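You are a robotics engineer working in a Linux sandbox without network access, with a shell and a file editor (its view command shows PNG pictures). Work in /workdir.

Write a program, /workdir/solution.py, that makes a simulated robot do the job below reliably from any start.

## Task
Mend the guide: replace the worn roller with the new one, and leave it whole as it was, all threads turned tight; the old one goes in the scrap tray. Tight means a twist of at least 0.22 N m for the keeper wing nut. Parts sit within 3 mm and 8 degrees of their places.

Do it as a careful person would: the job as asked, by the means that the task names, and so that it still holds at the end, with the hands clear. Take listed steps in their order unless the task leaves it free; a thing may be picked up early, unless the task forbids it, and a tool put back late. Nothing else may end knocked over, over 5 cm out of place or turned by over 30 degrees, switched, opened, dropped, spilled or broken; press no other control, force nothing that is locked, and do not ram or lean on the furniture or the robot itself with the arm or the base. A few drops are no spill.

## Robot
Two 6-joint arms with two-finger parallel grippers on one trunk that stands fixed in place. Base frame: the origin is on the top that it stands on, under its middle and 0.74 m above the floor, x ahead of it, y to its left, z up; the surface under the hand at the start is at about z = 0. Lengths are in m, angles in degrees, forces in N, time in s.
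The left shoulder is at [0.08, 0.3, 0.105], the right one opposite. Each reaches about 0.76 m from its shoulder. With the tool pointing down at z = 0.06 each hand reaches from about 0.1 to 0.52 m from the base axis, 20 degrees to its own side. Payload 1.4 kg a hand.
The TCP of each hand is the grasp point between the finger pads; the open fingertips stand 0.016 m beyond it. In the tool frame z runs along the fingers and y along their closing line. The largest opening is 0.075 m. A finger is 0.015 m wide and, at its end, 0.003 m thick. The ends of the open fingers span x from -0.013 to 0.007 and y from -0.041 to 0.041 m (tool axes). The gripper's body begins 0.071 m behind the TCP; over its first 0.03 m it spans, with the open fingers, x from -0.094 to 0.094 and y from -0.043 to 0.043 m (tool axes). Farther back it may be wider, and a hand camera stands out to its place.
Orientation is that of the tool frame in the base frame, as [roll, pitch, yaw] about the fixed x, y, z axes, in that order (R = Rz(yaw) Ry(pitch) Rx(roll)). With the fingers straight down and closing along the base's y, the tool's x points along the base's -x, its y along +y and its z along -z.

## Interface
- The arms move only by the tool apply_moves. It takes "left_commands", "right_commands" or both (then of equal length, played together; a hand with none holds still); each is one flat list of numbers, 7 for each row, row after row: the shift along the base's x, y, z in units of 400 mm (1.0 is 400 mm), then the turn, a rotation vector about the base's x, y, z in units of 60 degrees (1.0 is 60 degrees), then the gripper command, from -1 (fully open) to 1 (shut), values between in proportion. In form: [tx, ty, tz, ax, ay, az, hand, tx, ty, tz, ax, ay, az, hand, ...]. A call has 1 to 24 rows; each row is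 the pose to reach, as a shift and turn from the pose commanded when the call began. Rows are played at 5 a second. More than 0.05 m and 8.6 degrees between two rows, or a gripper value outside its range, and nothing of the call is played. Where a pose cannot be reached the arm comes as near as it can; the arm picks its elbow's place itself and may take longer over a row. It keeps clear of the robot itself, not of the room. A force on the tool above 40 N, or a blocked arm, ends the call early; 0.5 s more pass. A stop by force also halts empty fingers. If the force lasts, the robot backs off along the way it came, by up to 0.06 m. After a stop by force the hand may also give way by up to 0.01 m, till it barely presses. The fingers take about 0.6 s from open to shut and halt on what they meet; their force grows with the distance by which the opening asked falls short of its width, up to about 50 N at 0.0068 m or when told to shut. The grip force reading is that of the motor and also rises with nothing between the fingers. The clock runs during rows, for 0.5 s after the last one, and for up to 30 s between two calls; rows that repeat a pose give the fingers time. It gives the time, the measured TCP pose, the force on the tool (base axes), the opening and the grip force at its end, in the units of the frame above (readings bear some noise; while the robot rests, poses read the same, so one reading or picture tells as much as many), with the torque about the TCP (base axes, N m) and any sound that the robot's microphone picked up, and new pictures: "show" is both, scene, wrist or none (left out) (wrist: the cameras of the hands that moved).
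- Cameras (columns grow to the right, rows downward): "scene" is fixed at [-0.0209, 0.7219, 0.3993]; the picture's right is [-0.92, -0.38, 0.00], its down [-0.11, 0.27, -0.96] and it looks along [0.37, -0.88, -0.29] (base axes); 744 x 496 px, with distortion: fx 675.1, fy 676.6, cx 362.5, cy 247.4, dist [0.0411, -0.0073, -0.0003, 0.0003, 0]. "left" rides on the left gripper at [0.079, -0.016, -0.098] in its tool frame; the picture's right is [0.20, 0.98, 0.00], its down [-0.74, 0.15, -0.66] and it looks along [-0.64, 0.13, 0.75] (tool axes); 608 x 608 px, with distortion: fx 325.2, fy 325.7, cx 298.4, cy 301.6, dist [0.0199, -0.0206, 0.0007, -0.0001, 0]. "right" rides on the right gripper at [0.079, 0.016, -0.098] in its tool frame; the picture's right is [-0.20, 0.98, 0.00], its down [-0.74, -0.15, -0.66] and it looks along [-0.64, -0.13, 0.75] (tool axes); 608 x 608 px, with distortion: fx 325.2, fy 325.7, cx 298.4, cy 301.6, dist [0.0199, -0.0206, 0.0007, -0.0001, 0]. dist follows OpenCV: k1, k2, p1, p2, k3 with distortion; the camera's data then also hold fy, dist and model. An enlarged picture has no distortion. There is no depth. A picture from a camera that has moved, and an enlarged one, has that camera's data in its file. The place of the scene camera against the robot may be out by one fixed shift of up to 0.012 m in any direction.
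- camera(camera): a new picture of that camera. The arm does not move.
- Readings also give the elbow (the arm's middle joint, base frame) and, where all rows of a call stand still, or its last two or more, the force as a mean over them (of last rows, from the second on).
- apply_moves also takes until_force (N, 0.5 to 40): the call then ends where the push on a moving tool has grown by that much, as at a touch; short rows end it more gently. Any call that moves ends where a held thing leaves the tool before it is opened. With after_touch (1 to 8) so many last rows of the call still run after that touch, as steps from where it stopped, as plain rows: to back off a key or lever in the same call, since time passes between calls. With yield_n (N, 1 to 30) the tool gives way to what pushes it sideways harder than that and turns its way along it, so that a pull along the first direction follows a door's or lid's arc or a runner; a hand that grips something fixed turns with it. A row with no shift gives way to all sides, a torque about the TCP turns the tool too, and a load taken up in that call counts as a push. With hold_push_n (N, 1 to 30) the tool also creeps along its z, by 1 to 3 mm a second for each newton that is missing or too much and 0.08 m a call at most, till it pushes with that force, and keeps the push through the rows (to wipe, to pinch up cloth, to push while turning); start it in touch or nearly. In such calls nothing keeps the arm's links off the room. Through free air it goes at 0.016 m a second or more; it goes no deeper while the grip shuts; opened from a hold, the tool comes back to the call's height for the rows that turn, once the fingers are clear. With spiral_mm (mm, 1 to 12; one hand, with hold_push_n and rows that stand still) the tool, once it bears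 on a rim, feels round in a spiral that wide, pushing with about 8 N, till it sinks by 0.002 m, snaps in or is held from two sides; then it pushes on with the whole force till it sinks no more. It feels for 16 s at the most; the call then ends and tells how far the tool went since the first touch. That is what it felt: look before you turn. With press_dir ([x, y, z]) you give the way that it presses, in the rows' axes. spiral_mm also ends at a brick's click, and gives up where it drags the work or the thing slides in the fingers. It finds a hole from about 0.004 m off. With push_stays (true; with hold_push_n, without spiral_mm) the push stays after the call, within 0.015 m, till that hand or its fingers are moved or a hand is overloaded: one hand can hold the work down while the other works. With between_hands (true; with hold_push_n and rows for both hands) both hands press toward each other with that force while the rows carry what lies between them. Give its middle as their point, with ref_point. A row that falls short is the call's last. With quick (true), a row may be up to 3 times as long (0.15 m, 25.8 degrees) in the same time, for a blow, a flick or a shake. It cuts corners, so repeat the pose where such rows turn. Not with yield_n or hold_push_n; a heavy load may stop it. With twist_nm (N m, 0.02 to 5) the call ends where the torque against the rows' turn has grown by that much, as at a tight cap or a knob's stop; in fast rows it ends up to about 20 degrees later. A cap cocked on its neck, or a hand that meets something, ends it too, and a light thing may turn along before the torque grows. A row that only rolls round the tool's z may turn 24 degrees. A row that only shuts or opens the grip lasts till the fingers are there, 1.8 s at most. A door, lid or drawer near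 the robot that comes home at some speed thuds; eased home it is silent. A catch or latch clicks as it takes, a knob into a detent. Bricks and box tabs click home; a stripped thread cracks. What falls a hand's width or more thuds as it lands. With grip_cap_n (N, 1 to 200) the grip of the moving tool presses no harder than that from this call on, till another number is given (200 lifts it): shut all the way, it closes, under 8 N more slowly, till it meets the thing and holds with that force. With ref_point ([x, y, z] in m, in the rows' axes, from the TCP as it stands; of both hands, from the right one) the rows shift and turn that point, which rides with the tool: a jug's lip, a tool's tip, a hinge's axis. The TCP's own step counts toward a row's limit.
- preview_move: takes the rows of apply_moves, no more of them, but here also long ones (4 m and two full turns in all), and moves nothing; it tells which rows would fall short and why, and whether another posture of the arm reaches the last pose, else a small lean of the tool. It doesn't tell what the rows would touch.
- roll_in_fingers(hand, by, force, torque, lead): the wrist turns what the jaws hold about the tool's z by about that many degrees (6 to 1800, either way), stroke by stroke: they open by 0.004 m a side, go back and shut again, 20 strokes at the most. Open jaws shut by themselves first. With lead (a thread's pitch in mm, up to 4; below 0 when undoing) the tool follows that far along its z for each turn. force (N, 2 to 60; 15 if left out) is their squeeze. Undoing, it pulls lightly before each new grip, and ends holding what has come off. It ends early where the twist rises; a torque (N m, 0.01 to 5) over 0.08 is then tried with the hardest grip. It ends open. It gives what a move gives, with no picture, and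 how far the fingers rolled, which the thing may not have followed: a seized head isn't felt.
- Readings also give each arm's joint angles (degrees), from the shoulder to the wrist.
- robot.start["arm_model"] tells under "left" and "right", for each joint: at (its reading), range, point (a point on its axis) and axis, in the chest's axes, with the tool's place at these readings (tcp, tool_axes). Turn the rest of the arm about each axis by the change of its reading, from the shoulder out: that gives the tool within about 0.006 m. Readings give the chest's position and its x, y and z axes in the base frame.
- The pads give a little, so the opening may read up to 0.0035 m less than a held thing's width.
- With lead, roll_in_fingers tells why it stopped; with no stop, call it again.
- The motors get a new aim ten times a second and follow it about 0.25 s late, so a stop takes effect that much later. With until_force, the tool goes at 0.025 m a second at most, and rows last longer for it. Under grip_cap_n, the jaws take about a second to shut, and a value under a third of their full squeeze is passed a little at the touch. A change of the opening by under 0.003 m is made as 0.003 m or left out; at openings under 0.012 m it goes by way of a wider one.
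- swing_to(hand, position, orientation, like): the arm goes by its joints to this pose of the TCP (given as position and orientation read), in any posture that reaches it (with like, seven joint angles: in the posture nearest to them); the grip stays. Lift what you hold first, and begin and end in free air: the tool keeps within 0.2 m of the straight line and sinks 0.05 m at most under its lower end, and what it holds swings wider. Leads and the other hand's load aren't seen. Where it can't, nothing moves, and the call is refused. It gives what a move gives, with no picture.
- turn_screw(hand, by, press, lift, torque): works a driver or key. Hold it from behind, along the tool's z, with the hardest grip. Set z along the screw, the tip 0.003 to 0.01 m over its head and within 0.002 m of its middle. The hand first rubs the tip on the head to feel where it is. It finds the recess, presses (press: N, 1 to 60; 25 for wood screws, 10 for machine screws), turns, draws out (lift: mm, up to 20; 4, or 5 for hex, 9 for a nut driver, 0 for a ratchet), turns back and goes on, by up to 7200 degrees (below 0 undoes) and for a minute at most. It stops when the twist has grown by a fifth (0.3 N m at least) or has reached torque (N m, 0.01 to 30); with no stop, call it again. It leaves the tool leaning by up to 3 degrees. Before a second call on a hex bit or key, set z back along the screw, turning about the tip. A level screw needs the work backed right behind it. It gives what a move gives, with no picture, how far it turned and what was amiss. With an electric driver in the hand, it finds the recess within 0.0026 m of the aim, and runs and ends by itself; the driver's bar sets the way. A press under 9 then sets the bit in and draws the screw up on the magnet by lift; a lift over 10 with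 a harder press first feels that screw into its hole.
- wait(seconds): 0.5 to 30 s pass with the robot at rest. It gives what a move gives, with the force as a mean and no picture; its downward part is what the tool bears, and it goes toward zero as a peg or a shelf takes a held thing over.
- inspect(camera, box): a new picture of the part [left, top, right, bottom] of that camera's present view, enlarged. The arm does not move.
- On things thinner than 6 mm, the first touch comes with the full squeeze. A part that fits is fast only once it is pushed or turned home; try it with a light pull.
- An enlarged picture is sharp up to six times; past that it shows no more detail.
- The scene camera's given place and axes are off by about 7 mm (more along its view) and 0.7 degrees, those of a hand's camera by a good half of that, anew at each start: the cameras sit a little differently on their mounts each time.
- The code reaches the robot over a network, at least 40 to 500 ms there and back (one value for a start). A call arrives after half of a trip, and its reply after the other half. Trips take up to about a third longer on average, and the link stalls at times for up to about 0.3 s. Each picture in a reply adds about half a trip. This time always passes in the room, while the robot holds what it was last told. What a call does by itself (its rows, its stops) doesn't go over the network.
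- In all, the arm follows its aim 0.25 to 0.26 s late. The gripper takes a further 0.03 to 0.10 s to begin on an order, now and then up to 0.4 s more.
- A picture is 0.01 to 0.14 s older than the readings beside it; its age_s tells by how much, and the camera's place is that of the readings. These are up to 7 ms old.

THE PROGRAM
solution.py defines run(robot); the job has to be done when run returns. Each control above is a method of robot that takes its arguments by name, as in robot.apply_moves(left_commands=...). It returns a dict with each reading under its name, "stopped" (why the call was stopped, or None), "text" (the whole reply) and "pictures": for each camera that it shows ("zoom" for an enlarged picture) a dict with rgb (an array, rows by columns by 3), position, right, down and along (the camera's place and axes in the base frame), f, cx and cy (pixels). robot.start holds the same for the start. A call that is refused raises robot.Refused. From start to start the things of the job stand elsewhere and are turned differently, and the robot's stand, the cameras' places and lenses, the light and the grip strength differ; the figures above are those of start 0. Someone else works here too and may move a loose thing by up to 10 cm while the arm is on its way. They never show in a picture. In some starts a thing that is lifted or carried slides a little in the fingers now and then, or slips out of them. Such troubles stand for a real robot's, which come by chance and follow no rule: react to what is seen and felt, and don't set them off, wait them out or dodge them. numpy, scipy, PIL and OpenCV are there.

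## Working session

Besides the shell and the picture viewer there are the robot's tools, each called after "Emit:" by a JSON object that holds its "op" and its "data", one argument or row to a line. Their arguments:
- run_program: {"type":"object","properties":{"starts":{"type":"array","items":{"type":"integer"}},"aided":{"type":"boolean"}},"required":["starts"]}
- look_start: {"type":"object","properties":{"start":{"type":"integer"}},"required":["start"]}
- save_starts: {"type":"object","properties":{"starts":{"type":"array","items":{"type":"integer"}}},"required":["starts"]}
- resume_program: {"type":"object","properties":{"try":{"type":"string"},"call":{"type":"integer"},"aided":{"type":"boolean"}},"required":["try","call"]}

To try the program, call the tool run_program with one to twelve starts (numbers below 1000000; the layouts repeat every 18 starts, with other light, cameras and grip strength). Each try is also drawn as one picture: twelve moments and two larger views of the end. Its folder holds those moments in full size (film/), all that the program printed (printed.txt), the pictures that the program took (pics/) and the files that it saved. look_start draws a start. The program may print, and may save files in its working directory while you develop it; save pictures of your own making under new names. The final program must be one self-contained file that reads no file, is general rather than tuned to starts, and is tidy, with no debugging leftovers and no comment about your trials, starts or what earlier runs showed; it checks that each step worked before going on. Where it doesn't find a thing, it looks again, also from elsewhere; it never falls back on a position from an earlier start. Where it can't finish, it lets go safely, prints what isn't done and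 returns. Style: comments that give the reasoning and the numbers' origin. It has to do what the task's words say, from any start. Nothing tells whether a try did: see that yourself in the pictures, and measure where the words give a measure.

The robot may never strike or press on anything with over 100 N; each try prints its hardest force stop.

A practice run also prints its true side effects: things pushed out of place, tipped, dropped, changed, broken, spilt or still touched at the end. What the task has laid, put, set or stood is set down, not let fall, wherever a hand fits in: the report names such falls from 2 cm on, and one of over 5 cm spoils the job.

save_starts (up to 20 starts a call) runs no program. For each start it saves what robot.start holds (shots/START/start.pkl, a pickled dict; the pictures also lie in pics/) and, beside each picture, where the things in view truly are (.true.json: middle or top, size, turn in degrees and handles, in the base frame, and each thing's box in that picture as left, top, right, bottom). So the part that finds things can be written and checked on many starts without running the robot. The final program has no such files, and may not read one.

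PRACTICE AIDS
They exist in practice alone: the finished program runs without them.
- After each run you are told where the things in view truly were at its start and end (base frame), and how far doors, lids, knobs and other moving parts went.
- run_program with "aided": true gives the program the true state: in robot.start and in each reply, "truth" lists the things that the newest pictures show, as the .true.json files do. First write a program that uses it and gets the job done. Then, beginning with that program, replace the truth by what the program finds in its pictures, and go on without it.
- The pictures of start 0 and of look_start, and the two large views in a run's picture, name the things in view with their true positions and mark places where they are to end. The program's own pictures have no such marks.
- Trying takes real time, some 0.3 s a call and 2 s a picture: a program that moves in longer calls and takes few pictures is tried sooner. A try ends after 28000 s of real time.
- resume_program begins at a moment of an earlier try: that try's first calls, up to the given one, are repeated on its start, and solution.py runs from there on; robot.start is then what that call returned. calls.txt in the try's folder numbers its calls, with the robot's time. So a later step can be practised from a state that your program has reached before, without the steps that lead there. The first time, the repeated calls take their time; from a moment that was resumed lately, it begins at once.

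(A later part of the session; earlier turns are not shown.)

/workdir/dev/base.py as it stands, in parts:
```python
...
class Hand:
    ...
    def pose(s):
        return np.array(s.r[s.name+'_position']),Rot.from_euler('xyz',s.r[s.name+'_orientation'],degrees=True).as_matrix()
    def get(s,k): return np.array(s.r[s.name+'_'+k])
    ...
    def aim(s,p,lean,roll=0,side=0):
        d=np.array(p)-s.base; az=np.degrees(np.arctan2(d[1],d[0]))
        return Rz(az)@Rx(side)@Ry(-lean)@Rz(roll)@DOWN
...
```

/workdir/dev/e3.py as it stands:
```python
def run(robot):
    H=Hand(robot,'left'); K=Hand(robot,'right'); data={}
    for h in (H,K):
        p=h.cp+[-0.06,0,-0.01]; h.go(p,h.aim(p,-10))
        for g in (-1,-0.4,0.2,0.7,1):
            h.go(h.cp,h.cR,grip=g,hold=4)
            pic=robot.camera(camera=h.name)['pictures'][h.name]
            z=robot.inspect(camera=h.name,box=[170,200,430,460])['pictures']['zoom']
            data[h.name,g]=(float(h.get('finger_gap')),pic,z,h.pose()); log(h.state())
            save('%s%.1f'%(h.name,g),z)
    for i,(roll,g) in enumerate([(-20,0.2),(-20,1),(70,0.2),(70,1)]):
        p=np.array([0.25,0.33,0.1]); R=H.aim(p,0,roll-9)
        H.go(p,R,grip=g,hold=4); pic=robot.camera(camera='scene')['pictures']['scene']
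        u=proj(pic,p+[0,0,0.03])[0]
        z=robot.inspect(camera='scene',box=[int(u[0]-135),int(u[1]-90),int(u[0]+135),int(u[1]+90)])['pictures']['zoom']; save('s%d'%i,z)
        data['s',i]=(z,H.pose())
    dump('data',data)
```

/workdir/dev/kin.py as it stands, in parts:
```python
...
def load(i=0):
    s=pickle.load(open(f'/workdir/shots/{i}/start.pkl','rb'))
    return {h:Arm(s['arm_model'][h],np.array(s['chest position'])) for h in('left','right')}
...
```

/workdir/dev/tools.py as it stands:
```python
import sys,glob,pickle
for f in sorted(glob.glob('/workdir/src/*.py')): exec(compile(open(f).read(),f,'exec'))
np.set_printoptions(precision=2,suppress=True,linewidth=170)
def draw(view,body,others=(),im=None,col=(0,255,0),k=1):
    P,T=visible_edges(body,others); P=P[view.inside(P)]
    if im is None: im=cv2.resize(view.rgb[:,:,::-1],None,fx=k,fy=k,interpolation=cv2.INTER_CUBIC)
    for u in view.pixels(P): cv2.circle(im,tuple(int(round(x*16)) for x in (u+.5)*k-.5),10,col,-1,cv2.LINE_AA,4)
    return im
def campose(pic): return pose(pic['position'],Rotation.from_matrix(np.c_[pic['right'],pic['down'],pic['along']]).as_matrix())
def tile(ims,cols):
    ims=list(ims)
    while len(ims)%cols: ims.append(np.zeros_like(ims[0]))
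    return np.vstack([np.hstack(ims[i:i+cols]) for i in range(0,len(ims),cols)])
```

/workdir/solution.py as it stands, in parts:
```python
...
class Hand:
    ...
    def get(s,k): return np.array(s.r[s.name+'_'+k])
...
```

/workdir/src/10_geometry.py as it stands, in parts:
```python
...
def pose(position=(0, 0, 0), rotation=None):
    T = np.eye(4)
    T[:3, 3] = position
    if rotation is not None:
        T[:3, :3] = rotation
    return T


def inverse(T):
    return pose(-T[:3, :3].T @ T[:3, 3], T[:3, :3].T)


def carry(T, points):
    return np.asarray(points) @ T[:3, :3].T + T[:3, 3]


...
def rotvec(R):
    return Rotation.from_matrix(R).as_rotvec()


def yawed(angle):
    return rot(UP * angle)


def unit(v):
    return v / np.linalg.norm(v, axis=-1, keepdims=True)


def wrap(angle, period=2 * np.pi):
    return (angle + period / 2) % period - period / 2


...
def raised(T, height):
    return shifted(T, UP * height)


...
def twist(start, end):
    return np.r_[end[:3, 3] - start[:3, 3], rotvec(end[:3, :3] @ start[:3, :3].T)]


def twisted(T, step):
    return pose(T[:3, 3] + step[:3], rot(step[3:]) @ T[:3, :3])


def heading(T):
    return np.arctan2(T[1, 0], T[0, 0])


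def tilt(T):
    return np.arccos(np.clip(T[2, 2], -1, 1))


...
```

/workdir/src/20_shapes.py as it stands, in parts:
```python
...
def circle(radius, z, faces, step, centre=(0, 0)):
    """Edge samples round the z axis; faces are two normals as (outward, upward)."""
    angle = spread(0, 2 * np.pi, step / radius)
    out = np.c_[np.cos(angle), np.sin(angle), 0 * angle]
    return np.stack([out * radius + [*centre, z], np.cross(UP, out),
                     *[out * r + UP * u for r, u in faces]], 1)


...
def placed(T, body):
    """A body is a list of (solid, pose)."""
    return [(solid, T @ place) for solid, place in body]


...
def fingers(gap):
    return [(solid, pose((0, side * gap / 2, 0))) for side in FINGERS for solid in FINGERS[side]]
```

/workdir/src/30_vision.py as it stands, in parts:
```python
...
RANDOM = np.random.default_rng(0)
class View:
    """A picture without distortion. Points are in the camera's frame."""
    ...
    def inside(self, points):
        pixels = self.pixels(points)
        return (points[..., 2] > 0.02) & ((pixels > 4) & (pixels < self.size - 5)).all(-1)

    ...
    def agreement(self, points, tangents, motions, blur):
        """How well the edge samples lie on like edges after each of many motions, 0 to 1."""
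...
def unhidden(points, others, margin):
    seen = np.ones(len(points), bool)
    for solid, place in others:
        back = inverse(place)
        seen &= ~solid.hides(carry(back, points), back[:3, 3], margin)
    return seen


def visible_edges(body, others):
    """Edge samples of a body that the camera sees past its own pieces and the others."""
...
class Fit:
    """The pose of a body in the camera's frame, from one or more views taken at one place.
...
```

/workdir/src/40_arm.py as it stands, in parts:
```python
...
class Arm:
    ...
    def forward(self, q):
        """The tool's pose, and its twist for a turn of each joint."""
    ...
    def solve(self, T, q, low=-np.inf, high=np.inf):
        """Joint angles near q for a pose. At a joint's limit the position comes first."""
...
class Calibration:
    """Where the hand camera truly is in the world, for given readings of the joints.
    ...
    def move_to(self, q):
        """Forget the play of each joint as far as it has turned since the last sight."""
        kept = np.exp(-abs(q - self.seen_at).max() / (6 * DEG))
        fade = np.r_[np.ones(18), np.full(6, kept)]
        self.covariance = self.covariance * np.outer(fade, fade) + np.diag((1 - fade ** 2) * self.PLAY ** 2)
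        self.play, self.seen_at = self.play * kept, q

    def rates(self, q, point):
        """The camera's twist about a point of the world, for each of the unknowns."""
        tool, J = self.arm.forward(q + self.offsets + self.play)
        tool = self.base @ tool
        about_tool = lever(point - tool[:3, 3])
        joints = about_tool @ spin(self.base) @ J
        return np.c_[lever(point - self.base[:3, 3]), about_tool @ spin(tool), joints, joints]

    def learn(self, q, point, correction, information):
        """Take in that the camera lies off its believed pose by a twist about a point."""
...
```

```bash
cd /workdir; cat > src/50_hand.py <<'E'


# ------------------------------------------------------------------- hands

OPEN = 75 * MM
TIP = np.array([1.7, 0, 15.75]) * MM  # The middle between the fingers' ends, in the tool's axes.
STIFFNESS = np.array([80, 80, 80, 10, 10, 10])  # N m a radian, as usual for motors of this size.
FRICTION = np.array([0.45, 1.2, 1.1, 0.9, 0.75, 0.7]) * DEG  # How far each joint trails its aim.
SHAKE = FRICTION * [1, 1, -1, 1, 1, 1]  # With these signs the joints' swings cancel at the tool.


class Trouble(Exception):
    """Something that keeps a step from being done."""


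def camera_pose(picture):
    axes = np.c_[picture["right"], picture["down"], picture["along"]]
    return pose(picture["position"], rot(rotvec(axes)))


def pointing(tip, yaw, lean):
    """The tool with its fingers' ends at tip, leaning toward yaw, and its pads upright."""
    return pose(tip, yawed(yaw) @ rot([0, np.pi - lean, 0])) @ pose(-TIP)


def line(start, end, step=25 * MM, turn=6 * DEG):
    way = twist(start, end)
    count = 1 + int(max(np.linalg.norm(way[:3]) / step, np.linalg.norm(way[3:]) / turn))
    return [twisted(start, way * (k + 1) / count) for k in range(count)]


class Hand:
    """One arm with its gripper and camera. Poses are true ones, in the world frame."""

    def __init__(self, robot, name):
        self.robot, self.name = robot, name
        self.arm = Arm(robot.start, name)
        self.q, self.grip = self.arm.zero, -1.0
        self.read(robot.start)
        self.resume()
        self.mount = inverse(self.aim) @ camera_pose(robot.start["pictures"][name])
        self.lens = View(robot.start["pictures"][name])
        self.in_camera = inverse(self.mount)
        self.calibration = Calibration(self.arm, self.mount)

    def read(self, reply):
        position, angles, self.gap = (reply[f"{self.name}_{key}"]
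                                      for key in ("position", "orientation", "finger_gap"))
        reading = pose(position, Rotation.from_euler("xyz", angles, degrees=True).as_matrix())
        self.q = self.arm.solve(reading, self.q)

    def resume(self):
        """Count further rows from where the arm has come to rest, which takes out its sag."""
        self.goal, self.aim = self.q, self.arm.forward(self.q)[0]

    def camera(self):
        return self.calibration.camera(self.q)

    def tool(self, q=None):
        return self.calibration.camera(self.q if q is None else q) @ self.in_camera

    def foot(self):
        """The arm's own base, about which it swivels."""
        return carry(self.calibration.base, self.arm.points[0])

    def bearing(self, point):
        way = point[:2] - self.foot()[:2]
        return np.arctan2(way[1], way[0])

    def distance(self, point):
        return np.linalg.norm(point[:2] - self.foot()[:2])

    def joints(self, poses):
        """Joint angles along a path, with room at the limits for shaking."""
        path = [self.goal]
        for T in poses:
            path.append(self.calibration.joints(T @ inverse(self.in_camera), path[-1], 3.2 * FRICTION))
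        return path[1:]

    def pushing(self, q, force):
        """How far beyond q the soft joints have to aim to press on something with this force."""
        return self.arm.forward(q)[1][:3].T @ (self.calibration.base[:3, :3].T @ force) / STIFFNESS

    def play(self, path, **options):
        """Send joint angles as rows; tells whether they were all played."""
        rows, last = [], self.aim
        for q in path:
            rows += line(last, self.arm.forward(q)[0], 48 * MM, 8.5 * DEG)
            last = rows[-1]
        for first in range(0, len(rows), 24):
            part = rows[first:first + 24]
            numbers = [[*twist(self.aim, T) / np.repeat([0.4, 60 * DEG], 3), self.grip] for T in part]
            reply = self.robot.apply_moves(**{f"{self.name}_commands": np.ravel(numbers).tolist()}, **options)
            self.read(reply)
            if reply["stopped"]:
                self.resume()
                return False
            self.aim = part[-1]
        self.goal = path[-1]
        return True

    def move(self, *poses, step=25 * MM):
        """Along straight lines; the joints' friction leaves the tool some millimetres off."""
        starts = [self.tool(self.goal), *poses]
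        return self.play(self.joints([T for a, b in zip(starts, poses) for T in line(a, b, step)]))

    def shake(self, poses, first=2.0, last=2.0, force=(0, 0, 0)):
        """Follow poses while each joint swings about its aim, so that friction cannot hold it off."""
        path = [q + self.pushing(q, force) for q in self.joints(poses)]
        sizes = np.linspace(first, last, len(path)) * (-1) ** np.arange(len(path), 0, -1)
        return self.play([q + size * SHAKE for q, size in zip(path, sizes)] + [path[-1]])

    def settle(self, T):
        """Come to a pose in free air, to within some tenths of a millimetre."""
        for _ in range(3):
            if not self.shake([T] * 10, 3, 1):
                return False
            miss = twist(self.tool(), self.tool(self.goal))
            self.resume()
            if np.linalg.norm(miss[:3]) < 0.8 * MM:
                break
        return True

    def open(self, gap):
        self.grip = 1 - 2 * gap / OPEN
        self.play([self.goal] * 2)

    def shut(self, force):
        self.grip = 1.0
        self.play([self.goal] * 3, grip_cap_n=force)

    def shape(self):
        """The gripper as a body in the camera's frame."""
        return placed(self.in_camera, fingers(self.gap) + [(PALM, np.eye(4))])

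    def view(self, points=None):
        """A new picture, enlarged to a square round these points of the camera's frame if given."""
        if points is None:
            picture = self.robot.camera(camera=self.name)["pictures"][self.name]
        else:
            pixels = self.lens.pixels(points)
            size = np.clip(np.ptp(pixels, axis=0).max(), 100, self.lens.size.min())
            corner = np.clip((pixels.min(0) + pixels.max(0) - size) / 2, 0, self.lens.size - size)
            box = np.r_[corner, corner + size].astype(int).tolist()
            picture = self.robot.inspect(camera=self.name, box=box)["pictures"]["zoom"]
        self.q = self.arm.solve(camera_pose(picture) @ inverse(self.mount), self.q)
        self.calibration.move_to(self.q)
        return View(picture)

    def find_fingers(self):
        """The camera sits up to a centimetre off its given place; the open fingers show by how much."""
        guess = inverse(self.mount)
        view = self.view()
        fit = Fit([view], fingers(self.gap), guess, guess, [4 * MM] * 3 + [0.5 * DEG] * 3)
        if fit.score < 0.7:
            return False
        self.in_camera, self.calibration.mount = fit.pose, inverse(fit.pose)
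        return True

    def locate(self, view, body, place=np.eye(4), trust=0.55):
        """Correct the camera's pose by the sight of a body whose place is known."""
        back, pivot = inverse(self.camera()), place @ at(z=90)
        H = self.calibration.rates(self.q, pivot[:3, 3])
        doubt = 2 * np.sqrt(np.diag(H @ self.calibration.covariance @ H.T)) + np.repeat([1.5 * MM, 0.5 * DEG], 3)
        pivot = pose(pivot[:3, 3])
        fit = Fit([view], body, back @ place, back @ pivot, doubt, self.shape())
        if fit.score > trust:
            correction = twist(pivot, place @ inverse(fit.pose) @ back @ pivot)
            self.calibration.learn(self.q, pivot[:3, 3], correction, fit.information)
        return fit
E
cat >> src/30_vision.py <<'E'


def scan(view, camera, body, others, places, count):
    """Of many places in the world, the count best for a body that lie apart from each other.

    Places that stand alike and near each other show the same edges, so these are worked
    out once for each group.
    """
    places = inverse(camera) @ np.array(places)
    places = places[view.inside(places[:, :3, 3])]
    eyes = unit(np.einsum("nji,nj->ni", places[:, :3, :3], -places[:, :3, 3]))
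    groups = np.unique(np.rint(eyes * 4), axis=0, return_inverse=True)[1].ravel()
    merit = np.zeros(len(places))
    for group in set(groups):
        members = np.flatnonzero(groups == group)
        middle = places[members[len(members) // 2]]
        points, tangents = visible_edges(placed(middle, body), ())
        some = RANDOM.permutation(len(points))[:120]
        points, tangents = carry(inverse(middle), points[some]), tangents[some] @ middle[:3, :3]
        merit[members] = view.agreement(points, tangents, places[members], 3)
    merit[~unhidden(places[:, :3, 3], others, 0)] = 0
    best = []
    while len(best) < count and merit.any():
        best.append(camera @ places[merit.argmax()])
        merit[np.linalg.norm(places[:, :3, 3] - places[merit.argmax(), :3, 3], axis=1) < 15 * MM] = 0
    return best
E
cat > /tmp/t3.py <<'E'
exec(open('/workdir/dev/tools.py').read())
import time
G={6:(.34,.075),1:(.39,.025),10:(.39,.125)}
def guide():
    b=list(BRACKET)+placed(at(0,0,84,0),PLATE)
    for y in(-44,44):
        b+=placed(at(0,y,22),WASHER)+placed(at(0,y,30),ROLLER)+placed(at(0,y,74),WASHER)+placed(at(0,y,92),COLLAR)+placed(at(0,y,100,np.pi/2),NUT)
    return b
GU=guide()
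places=[at(x,y,0,a) for x in range(250,480,10) for y in range(-100,300,10) for a in np.arange(0,360,10)*DEG]
for s in G:
    st,rec,data=pickle.load(open(f'/workdir/runs/005_start{s}/data.pkl','rb'))
    for d in data[:3]:
        pic=d['pictures']['left']; t=time.time(); v=View(pic); cam=campose(pic)
        c=scan(v,cam,GU,[],places,4); t1=time.time()-t
        for T in c:
            f=Fit([v],GU,inverse(cam)@T,inverse(cam)@T@at(z=90),[8*MM]*3+[.04,.04,.08])
            W=cam@f.pose
            print(s,T[:3,3],round(heading(T)/DEG),'->',W[:3,3]*1e3,round(heading(W)/DEG),'%.2f'%f.score,'%.1fs'%t1)
E
python3 /tmp/t3.py
```

```text
6 [ 0.34  0.06 -0.  ] 170 -> [343.4   60.15   6.95] 178 0.59 1.4s
6 [ 0.36  0.05 -0.  ] -20 -> [343.09  60.24   6.99] -2 0.64 1.4s
6 [ 0.38  0.13 -0.  ] 130 -> [373.72 136.31   4.56] 137 0.36 1.4s
6 [ 0.4   0.08 -0.  ] 10 -> [410.36  70.33   4.89] 13 0.32 1.4s
6 [ 0.34  0.06 -0.  ] 0 -> [340.03  57.86   4.99] -2 0.73 1.4s
6 [ 0.34 -0.04 -0.  ] 180 -> [336.79 -29.67   3.02] -179 0.39 1.4s
6 [ 0.34 -0.07 -0.  ] 0 -> [336.48 -45.2   -8.63] -3 0.39 1.4s
6 [ 0.34 -0.09 -0.  ] 0 -> [338.65 -74.31   7.08] 0 0.32 1.4s
6 [ 0.34  0.06 -0.  ] 0 -> [341.43  55.28   1.2 ] -2 0.76 1.3s
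6 [ 0.33 -0.03 -0.  ] -10 -> [332.29 -32.98  -1.65] -11 0.35 1.3s
6 [ 0.35 -0.03 -0.  ] 10 -> [346.49 -32.48   1.98] 8 0.35 1.3s
6 [ 0.43  0.07 -0.  ] 170 -> [421.14  59.97   4.13] 177 0.35 1.3s
1 [0.39 0.01 0.  ] 0 -> [391.07  13.44   6.9 ] -1 0.68 1.2s
1 [ 0.34 -0.1   0.  ] -50 -> [ 338.98 -107.02   -7.97] -51 0.31 1.2s
1 [ 0.39 -0.09  0.  ] -100 -> [ 390.21 -104.     -7.31] -93 0.31 1.2s
1 [ 0.34 -0.08  0.  ] -70 -> [337.04 -97.35  -7.81] -71 0.33 1.2s
1 [0.39 0.01 0.  ] 180 -> [390.53  11.82   5.28] 179 0.63 1.2s
1 [ 0.39 -0.08  0.  ] 0 -> [391.01 -74.29   6.64] 0 0.47 1.2s
1 [ 0.37 -0.1   0.  ] -50 -> [371.27 -98.96 -10.73] -57 0.37 1.2s
1 [ 0.4 -0.1  0. ] 10 -> [397.22 -81.42   2.28] 8 0.45 1.2s
1 [0.39 0.01 0.  ] 0 -> [391.55  13.44   3.07] -1 0.69 1.1s
1 [ 0.39 -0.1   0.  ] 0 -> [391.63 -78.65  -4.05] -3 0.42 1.1s
1 [ 0.41 -0.1   0.  ] 10 -> [ 415.49 -103.57   16.34] 4 0.33 1.1s
1 [ 0.39 -0.07  0.  ] 180 -> [392.48 -75.8   -2.93] 178 0.42 1.1s
10 [ 0.4   0.12 -0.  ] 180 -> [394.26 121.57   2.84] 180 0.67 1.3s
10 [ 0.39  0.03 -0.  ] -10 -> [389.09  34.41   0.75] -5 0.39 1.3s
10 [ 0.44 -0.1  -0.  ] -10 -> [ 436.06 -108.19   -4.41] -8 0.26 1.3s
10 [ 0.42  0.11 -0.  ] 150 -> [412.78 103.31  -9.99] 165 0.37 1.3s
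10 [0.39 0.12 0.  ] 0 -> [392.87 119.39   2.47] 0 0.76 1.7s
10 [ 0.39  0.03 -0.  ] -10 -> [391.63  31.49   2.46] -2 0.45 1.7s
10 [ 0.4  0.  -0. ] -10 -> [391.81  29.78  -0.03] -1 0.45 1.7s
10 [ 0.43 -0.02 -0.  ] 180 -> [428.1  -19.45   1.12] 179 0.33 1.7s
10 [0.39 0.12 0.  ] 0 -> [392.48 122.21   0.87] 0 0.79 1.3s
10 [0.41 0.12 0.  ] -20 -> [392.49 122.2    0.85] 0 0.79 1.3s
10 [0.44 0.08 0.  ] -90 -> [436.38  77.86  -6.16] -90 0.43 1.3s
10 [0.46 0.13 0.  ] 180 -> [449.09 135.02  13.21] 179 0.33 1.3s
```

```bash
cd /workdir; cat > dev/hooks.py <<'E'


# ---- dev only
import pickle, time
LOG = open('log.txt', 'w')
np.set_printoptions(precision=1, suppress=True, linewidth=200)
def log(*a):
    print(*a, file=LOG, flush=True)
def dump(name, obj):
    pickle.dump(obj, open(name + '.pkl', 'wb'))
def tw(v):
    return '[%s | %s]' % (' '.join('%.1f' % x for x in v[:3] / MM), ' '.join('%.1f' % x for x in v[3:] / DEG))
def ps(T):
    return '(%s yaw %.1f tilt %.1f)' % (' '.join('%.1f' % x for x in T[:3, 3] / MM), heading(T) / DEG, tilt(T) / DEG)
class Spy:
    def __init__(s, robot):
        s.r = robot; s.Refused = robot.Refused; s.start = robot.start; s.last = robot.start; s.n = 0; s.truth = robot.start.get('truth')
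        s.moved = robot.start
    def __getattr__(s, k):
        f = getattr(s.r, k)
        def g(**kw):
            r = f(**kw); s.n += 1; s.last = r
            if r.get('truth'): s.truth = r['truth']
            if 'clock' in r: s.moved = r
            extra = [l for l in r['text'].split('\n') if l.strip() and not l.startswith(('left_', 'right_', 'clock', 'chest')) and 'joints allow' not in l and k not in ('camera', 'inspect')]
            if extra or r['stopped']: log('   ! call', s.n, r['stopped'], extra)
            return r
        return g
    def things(s, name):
        t = s.truth['things'] if isinstance(s.truth, dict) else s.truth
        return [x for x in t if x['name'] == name]
    def feel(s, h='left'):
        r = s.moved
        return '#%d t %.0f F %s M %s gap %.1f gf %.0f' % (s.n, r['clock'], r[h + '_force'], r[h + '_moment'], r[h + '_finger_gap'] * 1e3, r[h + '_finger_force'])
def overlay(name, view, bodies, others=()):
    im = np.ascontiguousarray(view.rgb[:, :, ::-1])
    for body, col in zip(bodies, [(0, 255, 0), (255, 0, 255), (255, 255, 0), (0, 0, 255)]):
        P, T = visible_edges(body, others); P = P[view.inside(P)]
        for u in view.pixels(P): cv2.circle(im, tuple(int(round(x * 16)) for x in u), 8, col, -1, cv2.LINE_AA, 4)
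    cv2.imwrite(name + '.jpg', im)
E
cat > dev/build.sh <<'E'
#!/bin/bash
# build.sh [experiment.py]: src + hooks + experiment -> solution.py
cd /workdir
if [ -z "$1" ]; then cat src/*.py > solution.py; else cat src/*.py dev/hooks.py "$@" > solution.py; fi
python3 -m py_compile solution.py
E
chmod +x dev/build.sh
cat > dev/x_common.py <<'E'

def stack(y, nut=np.pi/2, nz=100):
    b = placed(at(0,y,22),WASHER)+placed(at(0,y,30),ROLLER)+placed(at(0,y,74),WASHER)+placed(at(0,y,92),COLLAR)
    return b + (placed(at(0,y,nz,nut),NUT) if nut is not None else [])
def guide(n1=np.pi/2,n2=np.pi/2):
    return list(BRACKET)+placed(at(0,0,84,0),PLATE)+stack(44,n1)+stack(-44,n2)
def tipof(T): return carry(T,TIP)
def survey(R):
    H = Hand(R,'left')
    p = np.array([.30,.2,.2])
    H.move(pointing(np.array([.37,.29,.17]),0,20*DEG), pointing(p,-25*DEG,20*DEG)); H.settle(pointing(p,-25*DEG,20*DEG))
    log('fingers',H.find_fingers(),tw(twist(np.eye(4),H.mount@H.in_camera)))
    v=H.view(); cam=H.camera(); GU=guide()
    places=[at(x,y,0,a) for x in range(250,480,10) for y in range(-100,300,10) for a in np.arange(0,360,10)*DEG]
    fits=[Fit([v],GU,inverse(cam)@T@at(yaw=a),inverse(cam)@T@at(z=90),[8*MM]*3+[.04,.04,.08],H.shape()) for T in scan(v,cam,GU,H.shape(),places,2) for a in(0,np.pi)]
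    f=max(fits,key=lambda f:f.score); W=cam@f.pose; log('guide',[round(f.score,2) for f in fits],ps(W))
    H.calibration.base=inverse(pose([*W[:2,3],0],yawed(heading(W))))
    H.calibration.covariance+=np.diag(np.r_[(20*MM)**2,(20*MM)**2,0,0,0,(3*DEG)**2,np.zeros(18)])
    log(H.locate(v,GU).score)
    return H
def relocate(H,body,tag=''):
    v=H.view(); a=H.tool(); f=H.locate(v,body); log(tag,'locate %.2f'%f.score,tw(twist(a,H.tool()))); return v
E
cat > dev/x1.py <<'E'

def run(robot):
    R=Spy(robot); H=survey(R); GU=guide()
    post=np.array([0,POST_Y,0]); az=H.bearing(post); lean=5*DEG
    for p,yaw,l in (([0,0,.16],az-.6,20),([0,.06,.15],az+.8,15),([0,.044,.14],-np.pi/2+.5,5)):
        T=pointing(np.array(p),yaw,l*DEG); H.move(T); H.settle(T); log('miss',tw(twist(T,H.tool()))); relocate(H,GU)
    H.open(50*MM)
    def nut():
        n=[x for x in R.things('keeper wing nut') if x['centre'][1]>.075]
        return n[0] if n else None
    yaw0=-np.pi/2
    T=pointing(post+UP*.135,yaw0,lean); H.move(T); H.settle(T); log('miss',tw(twist(T,H.tool()))); relocate(H,GU)
    z=.103
    T=pointing(post+UP*z,yaw0,lean); H.shake(line(H.tool(H.goal),T,4*MM)); log('after shake',tw(twist(T,H.tool()))); H.settle(T); log('miss',tw(twist(T,H.tool()))); relocate(H,GU)
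    for k in range(7):
        H.shut(50); log('shut',R.feel(),tw(twist(T,H.tool())))
        angles=np.linspace(0,np.pi,25)[1:]
        for part in (angles[:1],angles[1:2],angles[2:3],angles[3:12],angles[12:]) if k==0 else (angles[:12],angles[12:]):
            P=[pointing(post+UP*z,yaw0+a,lean) for a in part]
            H.play(H.joints(P)); log('  turn %.0f'%(part[-1]/DEG),R.feel(),tw(twist(P[-1],H.tool())))
        H.open(55*MM); log('open',R.feel(),tw(twist(P[-1],H.tool())))
        H.view(); n=nut(); log(n)
        z=n['foot_top_z'][0]+.003
        a=n['yaw']*DEG; yaw0=-np.pi/2+wrap(a+np.pi/2,np.pi)
        H.play(H.joints([pointing(post+UP*z,y,lean) for y in np.linspace(heading(P[-1])+np.pi if heading(P[-1])<0 else heading(P[-1])-np.pi,yaw0,25)]))
        T=pointing(post+UP*z,yaw0,lean); H.settle(T); log('miss',tw(twist(T,H.tool()))); v=relocate(H,guide(None))
E
dev/build.sh dev/x_common.py dev/x1.py
```

```text
(no output)
```

Emit:
{"op": "run_program", "data": {
  "starts": [0],
  "aided": true
}}

```text
start 0: the program ran to its end; ended at 220 s after 103 calls; force stops 0; side effects: none; picture: runs/009_start0/film.png
truly, at the start (base frame, m): bronze washer middle [0.34, 0.119, 0.026], turned -90.0 degrees; bronze washer middle [0.34, 0.031, 0.026], turned -90.0 degrees; bronze washer middle [0.34, 0.119, 0.078], turned -90.0 degrees; bronze washer middle [0.34, 0.031, 0.078], turned -90.0 degrees; new roller middle [0.253, -0.154, 0.032], turned -54.0 degrees; new roller middle [0.34, 0.031, 0.052], turned -90.0 degrees; keeper plate middle [0.34, 0.075, 0.088], turned -90.0 degrees; spacer collar middle [0.34, 0.119, 0.096], turned -90.0 degrees; spacer collar middle [0.34, 0.031, 0.096], turned -90.0 degrees; keeper wing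 nut middle [0.34, 0.119, 0.111], turned -90.0 degrees; keeper wing nut middle [0.34, 0.031, 0.111], turned -90.0 degrees; worn roller middle [0.34, 0.119, 0.052], turned -90.0 degrees; guide scrap top [0.4, -0.16, 0.014], turned -90.0 degrees; scrap tray middle [0.4, -0.16, 0.024], turned -90.0 degrees; guide bracket middle [0.345, 0.075, 0.062], turned -90.0 degrees; gate guide kitting board middle [0.325, 0.075, 0.008], turned -90.0 degrees
truly, at the end (base frame, m): bronze washer middle [0.34, 0.119, 0.026], turned -90.0 degrees; bronze washer middle [0.34, 0.031, 0.026], turned -90.0 degrees; bronze washer middle [0.34, 0.119, 0.078], turned -90.0 degrees; bronze washer middle [0.34, 0.031, 0.078], turned -90.0 degrees; new roller middle [0.253, -0.154, 0.032], turned -54.0 degrees; new roller middle [0.34, 0.031, 0.052], turned -90.0 degrees; keeper plate middle [0.34, 0.075, 0.088], turned -90.0 degrees; spacer collar middle [0.34, 0.119, 0.096], turned -90.0 degrees; spacer collar middle [0.34, 0.031, 0.096], turned -90.0 degrees; keeper wing nut middle [0.34, 0.119, 0.115], turned 69.0 degrees; keeper wing nut middle [0.34, 0.031, 0.111], turned -90.0 degrees; worn roller middle [0.34, 0.119, 0.052], turned -90.0 degrees; guide scrap top [0.4, -0.16, 0.014], turned -90.0 degrees; guide bracket middle [0.345, 0.075, 0.062], turned -90.0 degrees; gate guide kitting board middle [0.325, 0.075, 0.008], turned -90.0 degrees; scrap tray middle [0.4, -0.16, 0.024], turned -90.0 degrees
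```

```bash
cd /workdir; cat runs/009_start0/log.txt
```

```text
fingers True [-9.0 -1.5 0.3 | -0.2 -0.5 -0.0]
guide [np.float64(0.64), np.float64(0.57), np.float64(0.41), np.float64(0.43)] (348.8 74.0 2.7 yaw 3.6 tilt 1.1)
0.6373987482327254
miss [-0.1 -0.2 0.7 | 0.0 0.2 0.0]
 locate 0.68 [8.0 3.3 -0.4 | -0.1 -0.1 0.0]
miss [-0.4 0.8 -0.8 | 0.2 0.1 -0.0]
 locate 0.71 [0.0 2.1 0.8 | 0.4 0.2 -0.0]
miss [-0.5 -0.4 -1.6 | 0.1 0.0 -0.1]
 locate 0.68 [1.5 -0.4 -1.2 | -0.1 0.2 0.1]
miss [-0.4 -0.0 0.5 | -0.2 0.2 0.1]
 locate 0.70 [-0.1 -0.3 -0.4 | -0.1 0.0 0.0]
after shake [-2.1 1.4 0.9 | -0.1 0.2 -0.2]
miss [0.0 -0.4 0.2 | 0.0 0.0 -0.1]
 locate 0.68 [-0.1 0.5 0.3 | -0.0 0.0 0.0]
shut #28 t 62 F [0.5, -0.3, 0.1] M [0.04, 0.07, -0.03] gap 17.5 gf 50 [-0.8 0.5 0.4 | 0.0 0.1 -0.1]
  turn 7 #29 t 63 F [-0.3, 2.5, 0.0] M [0.04, 0.38, -0.16] gap 17.5 gf 49 [-0.9 0.8 0.3 | 0.0 -0.1 -2.9]
  turn 15 #30 t 64 F [-1.6, 1.7, -0.2] M [0.0, 0.19, -0.08] gap 17.5 gf 50 [-1.0 0.8 0.3 | -0.2 -0.3 -2.8]
  turn 22 #31 t 64 F [-1.5, 1.6, -0.8] M [-0.04, 0.08, -0.1] gap 17.5 gf 50 [-1.1 0.7 0.2 | -0.1 -0.3 -2.6]
  turn 90 #32 t 67 F [-1.9, 0.8, 1.1] M [-0.19, -0.15, -0.02] gap 17.5 gf 50 [-1.5 -0.2 0.3 | 0.3 0.3 -2.8]
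  turn 180 #33 t 70 F [-0.9, -0.9, 1.1] M [0.04, -0.56, -0.07] gap 17.5 gf 50 [-0.8 -1.3 0.5 | -0.8 1.6 -7.2]
open #34 t 71 F [1.6, -0.8, 0.3] M [0.04, 0.0, -0.03] gap 54.5 gf 0 [0.5 -0.6 0.9 | -1.3 1.9 -5.6]
{'name': 'keeper wing nut', 'centre': [0.34, 0.119, 0.112], 'size': [0.04, 0.019, 0.022], 'yaw': 82.0, 'tilt': 0, 'foot_top_z': [0.101, 0.123]}
miss [0.5 -0.3 -0.6 | -0.1 -0.1 -0.1]
 locate 0.66 [-0.2 0.4 -0.1 | -0.1 -0.0 0.1]
shut #42 t 88 F [1.3, -0.5, 1.8] M [0.0, 0.1, 0.0] gap 17.5 gf 50 [-0.8 0.0 -0.5 | -0.2 0.2 0.1]
  turn 90 #43 t 91 F [-2.2, 2.9, -0.1] M [-0.25, -0.11, -0.05] gap 17.5 gf 50 [-1.7 -0.1 -0.4 | 0.4 0.0 -2.6]
  turn 180 #44 t 94 F [0.2, -0.9, -0.1] M [-0.2, -0.45, -0.07] gap 17.5 gf 50 [-1.1 -2.0 -0.2 | 0.2 1.4 -2.7]
open #45 t 95 F [1.4, -0.6, 0.7] M [0.03, 0.0, 0.01] gap 54.5 gf 0 [0.2 -2.5 -0.3 | 0.2 1.2 -0.4]
{'name': 'keeper wing nut', 'centre': [0.34, 0.119, 0.112], 'size': [0.04, 0.019, 0.022], 'yaw': -100.0, 'tilt': 0, 'foot_top_z': [0.101, 0.123]}
miss [0.2 -0.3 -0.1 | 0.0 0.0 0.1]
 locate 0.66 [-0.2 -0.2 -0.1 | -0.1 0.0 -0.0]
shut #51 t 106 F [0.5, -0.3, 0.0] M [0.03, 0.09, -0.04] gap 17.5 gf 50 [-1.1 -0.6 -0.0 | -0.0 0.3 0.0]
  turn 90 #52 t 110 F [-2.4, 2.5, 0.4] M [-0.17, -0.14, -0.03] gap 17.5 gf 50 [-1.3 -0.4 0.2 | 0.2 -0.1 -2.8]
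  turn 180 #53 t 112 F [0.8, -1.0, 2.5] M [-0.01, -0.16, -0.06] gap 17.5 gf 50 [-1.2 -1.1 0.2 | 0.1 1.3 -2.9]
open #54 t 114 F [0.8, -0.4, 1.0] M [0.0, -0.04, -0.03] gap 54.5 gf 0 [0.1 -0.6 0.3 | 0.3 1.0 -0.3]
{'name': 'keeper wing nut', 'centre': [0.34, 0.119, 0.113], 'size': [0.04, 0.019, 0.022], 'yaw': 78.0, 'tilt': 0, 'foot_top_z': [0.102, 0.124]}
miss [0.4 0.0 0.0 | -0.1 -0.1 -0.0]
 locate 0.67 [-0.2 -0.0 0.1 | -0.1 0.0 -0.0]
shut #61 t 128 F [0.8, -1.2, -0.1] M [0.08, 0.03, 0.01] gap 17.5 gf 50 [-0.6 -0.1 0.4 | -0.1 0.2 -0.1]
  turn 90 #62 t 131 F [-1.5, 1.8, -0.7] M [-0.16, -0.14, -0.06] gap 17.5 gf 51 [-1.4 -0.6 0.5 | 0.2 -0.1 -2.7]
  turn 180 #63 t 134 F [0.1, -1.5, 1.6] M [0.0, -0.41, -0.02] gap 17.5 gf 50 [-1.0 -1.2 0.8 | 0.4 1.2 -2.1]
open #64 t 135 F [0.2, -0.5, 0.3] M [0.0, 0.03, -0.04] gap 54.5 gf 0 [-0.2 -1.8 0.7 | 0.4 1.1 -0.7]
{'name': 'keeper wing nut', 'centre': [0.34, 0.119, 0.113], 'size': [0.04, 0.019, 0.022], 'yaw': -104.0, 'tilt': 0, 'foot_top_z': [0.102, 0.124]}
miss [-0.1 -0.3 -0.3 | -0.0 -0.0 0.1]
 locate 0.66 [-0.1 0.0 -0.2 | 0.0 0.0 0.0]
shut #71 t 149 F [-0.7, 0.4, 0.2] M [0.01, -0.03, -0.02] gap 17.5 gf 50 [-0.9 -0.4 -0.4 | 0.1 0.2 0.1]
  turn 90 #72 t 152 F [-2.8, 1.1, -0.1] M [-0.14, -0.14, -0.04] gap 17.5 gf 50 [-1.3 -0.3 -0.5 | 0.0 -0.2 -2.7]
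  turn 180 #73 t 155 F [0.2, -1.6, 1.4] M [0.0, -0.17, -0.07] gap 17.5 gf 50 [-1.0 -0.8 -0.2 | 0.1 1.0 -2.9]
open #74 t 156 F [1.7, -1.1, 0.9] M [0.0, 0.04, -0.04] gap 54.5 gf 0 [0.2 -1.2 -1.2 | -0.0 0.8 -0.7]
{'name': 'keeper wing nut', 'centre': [0.34, 0.119, 0.114], 'size': [0.04, 0.019, 0.022], 'yaw': 74.0, 'tilt': 0, 'foot_top_z': [0.103, 0.125]}
miss [0.2 -0.4 -1.0 | 0.0 0.1 0.2]
 locate 0.66 [-0.1 -0.2 -0.1 | 0.0 0.0 0.0]
shut #82 t 173 F [-0.3, -1.1, -0.8] M [0.01, 0.01, 0.0] gap 17.5 gf 50 [-0.8 -0.1 -1.0 | 0.2 0.3 0.1]
  turn 90 #83 t 176 F [-1.3, 2.6, 0.0] M [-0.08, 0.03, -0.05] gap 17.5 gf 50 [-1.5 -0.2 -0.8 | 0.4 -0.2 -2.9]
  turn 180 #84 t 179 F [-1.2, -0.7, -0.5] M [-0.3, -0.5, -0.06] gap 17.5 gf 50 [-1.1 -1.3 -0.7 | 0.4 1.5 -3.2]
open #85 t 181 F [1.0, -0.8, -0.7] M [-0.01, 0.07, 0.03] gap 54.5 gf 0 [-0.0 -1.4 -0.6 | 0.4 1.5 -0.6]
{'name': 'keeper wing nut', 'centre': [0.34, 0.119, 0.115], 'size': [0.04, 0.019, 0.022], 'yaw': -109.0, 'tilt': 0, 'foot_top_z': [0.104, 0.126]}
miss [-0.1 0.3 -0.5 | -0.1 -0.1 -0.0]
 locate 0.64 [0.1 0.2 0.3 | 0.0 -0.0 0.1]
shut #93 t 198 F [-0.3, 0.4, -0.8] M [0.02, 0.0, -0.03] gap 17.5 gf 50 [-0.6 0.7 -0.2 | 0.0 0.1 0.1]
  turn 90 #94 t 200 F [-2.2, 1.2, 1.3] M [-0.08, 0.0, -0.05] gap 17.5 gf 51 [-1.9 0.5 -0.1 | 0.3 -0.1 -2.6]
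  turn 180 #95 t 204 F [-0.5, -0.9, -0.2] M [-0.25, -0.46, -0.01] gap 17.5 gf 50 [-1.1 -1.6 0.0 | 0.2 1.3 -2.8]
open #96 t 205 F [1.0, -0.4, 0.3] M [-0.04, 0.02, -0.02] gap 54.5 gf 0 [-0.0 -2.0 0.1 | 0.2 1.3 -0.4]
{'name': 'keeper wing nut', 'centre': [0.34, 0.119, 0.115], 'size': [0.04, 0.019, 0.022], 'yaw': 69.0, 'tilt': 0, 'foot_top_z': [0.104, 0.126]}
miss [0.1 -0.6 0.9 | -0.1 -0.1 -0.0]
 locate 0.62 [-0.3 0.2 0.0 | 0.0 0.0 0.0]
```

View /workdir/runs/009_start0/film.png

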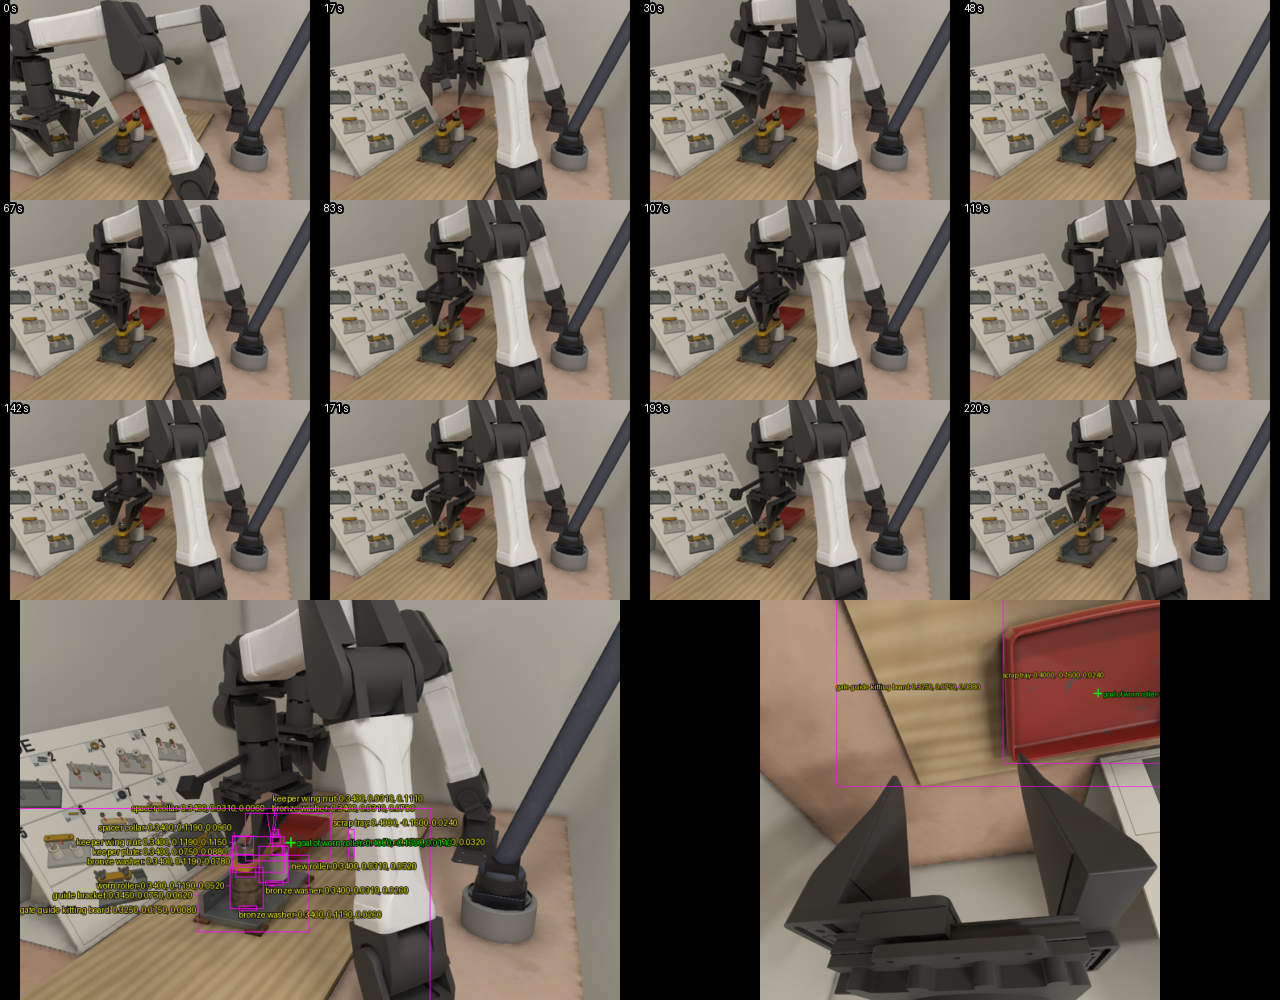

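```bash
cd /workdir
python3 - <<'E'
s=open('/workdir/dev/hooks.py').read()
s=s.replace("            r = f(**kw); s.n += 1; s.last = r\n","            t0 = time.time(); r = f(**kw); s.n += 1; s.last = r\n            print(s.n, k, '%.1f %.2f' % (t0 % 10000, time.time() - t0), r.get('clock'), file=TIMES, flush=True)\n")
s=s.replace("LOG = open('log.txt', 'w')","LOG = open('log.txt', 'w'); TIMES = open('times.txt', 'w')")
open('/workdir/dev/hooks.py','w').write(s)
E
cat > dev/x2.py <<'E'

def ff(qs,k=1.0):
    qs=np.array(qs); dq=np.gradient(qs,axis=0)
    return list(qs+k*FRICTION*np.clip(dq/(0.15*DEG),-1,1))
def run(robot):
    R=Spy(robot); H=survey(R); GU=guide()
    post=np.array([0,-POST_Y,0]); az=H.bearing(post); lean=20*DEG
    for p,yaw,l in (([0,0,.16],az-.5,20),([0,-.044,.145],az+.6,25)):
        T=pointing(np.array(p),yaw,l*DEG); H.move(T); H.settle(T); log('miss',tw(twist(T,H.tool()))); relocate(H,GU)
    GU=guide(np.pi/2,None)
    S=dict(z=.1,a=np.pi/2)
    def measure(tag):
        v=H.view(); H.locate(v,GU); back=inverse(H.camera())
        vz=H.view(carry(back,post+np.array(list(itertools.product((-.02,.02),(-.02,.02),(.09,.135))))))
        fs=[Fit([vz],NUT,back@pose(post+UP*S['z'],yawed(S['a']+d)),back@pose(post+UP*.11),[.7*MM,.7*MM,2*MM,.02,.02,.3],H.shape()) for d in(0,np.pi/3,-np.pi/3)]
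        f=max(fs,key=lambda f:f.score); W=inverse(back)@f.pose
        n=min(R.things('keeper wing nut'),key=lambda x:x['centre'][1])
        log(tag,'nut',ps(W),['%.2f'%f.score for f in fs],'truth',n['foot_top_z'],n['yaw'],n['tilt'],n['centre'])
        overlay('n%03d'%R.n,vz,[placed(f.pose,NUT)],H.shape())
        S['z']=W[2,3]; S['a']=heading(W)
        if abs(S['z']-n['foot_top_z'][0])>.002: S['z']=n['foot_top_z'][0]; S['a']=n['yaw']*DEG
    def stroke(way,force=20,lift=0):
        first=az-way*60*DEG; y0=first+way*((way*(S['a']-first))%(np.pi/2)); y1=az+way*45*DEG
        p=post+UP*(S['z']+.0035)
        H.play(ff(H.joints([pointing(p,y,lean) for y in np.linspace(S.get('y',y0),y0,14)])))
        T=pointing(p,y0,lean); H.settle(T); log(' miss',tw(twist(T,H.tool())))
        H.shut(force); log(' shut',R.feel(),tw(twist(T,H.tool())))
        P=[pointing(p+UP*(y-y0)/2/np.pi*.00125,y,lean) for y in np.linspace(y0,y1,14)]
        H.play(ff(H.joints(P))); log(' turn %.0f'%((y1-y0)/DEG),R.feel(),tw(twist(P[-1],H.tool())))
        S['a']+=y1-y0; S['z']+=(y1-y0)/2/np.pi*.00125; S['y']=y1
        if lift:
            H.shake([P[-1]]*6,force=UP*lift); e=twist(P[-1],H.tool()); log(' pull',R.feel(),tw(e),'z %.2f'%(S['z']/MM))
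            if e[2]>.004: return True
            H.shake([P[-1]]*2)
        H.open(60*MM)
    def spin(turns,n,rad,k,dz):
        a0=S['a']+np.pi/2
        def P(a,up=0): return pointing(post+np.array([rad*np.cos(a),rad*np.sin(a),S['z']+dz+up+(a-a0)/2/np.pi*.00125]),az,lean)
        H.move(P(a0,.025)); H.shut(50); H.settle(P(a0,.02)); H.shake(line(P(a0,.02),P(a0),5*MM)); log(' down',tw(twist(P(a0),H.tool())))
        A=a0+np.arange(1,turns*n+1)*2*np.pi/n
        qs=ff(H.joints([P(a) for a in A]),k)
        for i in range(0,len(qs),24):
            H.play(qs[i:i+24]); log(' spin',R.feel(),tw(twist(P(A[i:i+24][-1]),H.tool())))
        H.shake(line(P(A[-1]),P(A[-1],.025),6*MM)); H.open(60*MM)
        S['z']+=(turns-.2)*.00125; S['a']=A[-1]+.4; S.pop('y',None)
        T=pointing(post+UP*.14,az,lean); H.settle(T)
    H.open(60*MM); measure('start')
    first=az-60*DEG; y0=first+((S['a']-first)%(np.pi/2)); T=pointing(post+UP*.13,y0,lean); H.move(T); H.settle(T); H.shake(line(T,raised(T,-.0265),5*MM))
    stroke(1,50); measure('broken')
    for par in ((2,12,.017,1,.009),(3,8,.018,1,.009),(2,12,.017,0,.011)):
        spin(*par); measure(str(par))
    first=az-60*DEG; y0=first+((S['a']-first)%(np.pi/2)); T=pointing(post+UP*.14,y0,lean); H.move(T); H.settle(T); H.shake(line(T,pointing(post+UP*(S['z']+.0035),y0,lean),5*MM))
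    for k in range(24):
        if stroke(1,20,2.5): break
        if k%4==3: measure('stroke')
    v=H.view(); dump('state',(H.calibration,H.in_camera,H.mount,H.q,H.goal,H.aim,S,R.n))
    log(R.things('keeper wing nut'))
E
dev/build.sh dev/x_common.py dev/x2.py
```

```text
(no output)
```

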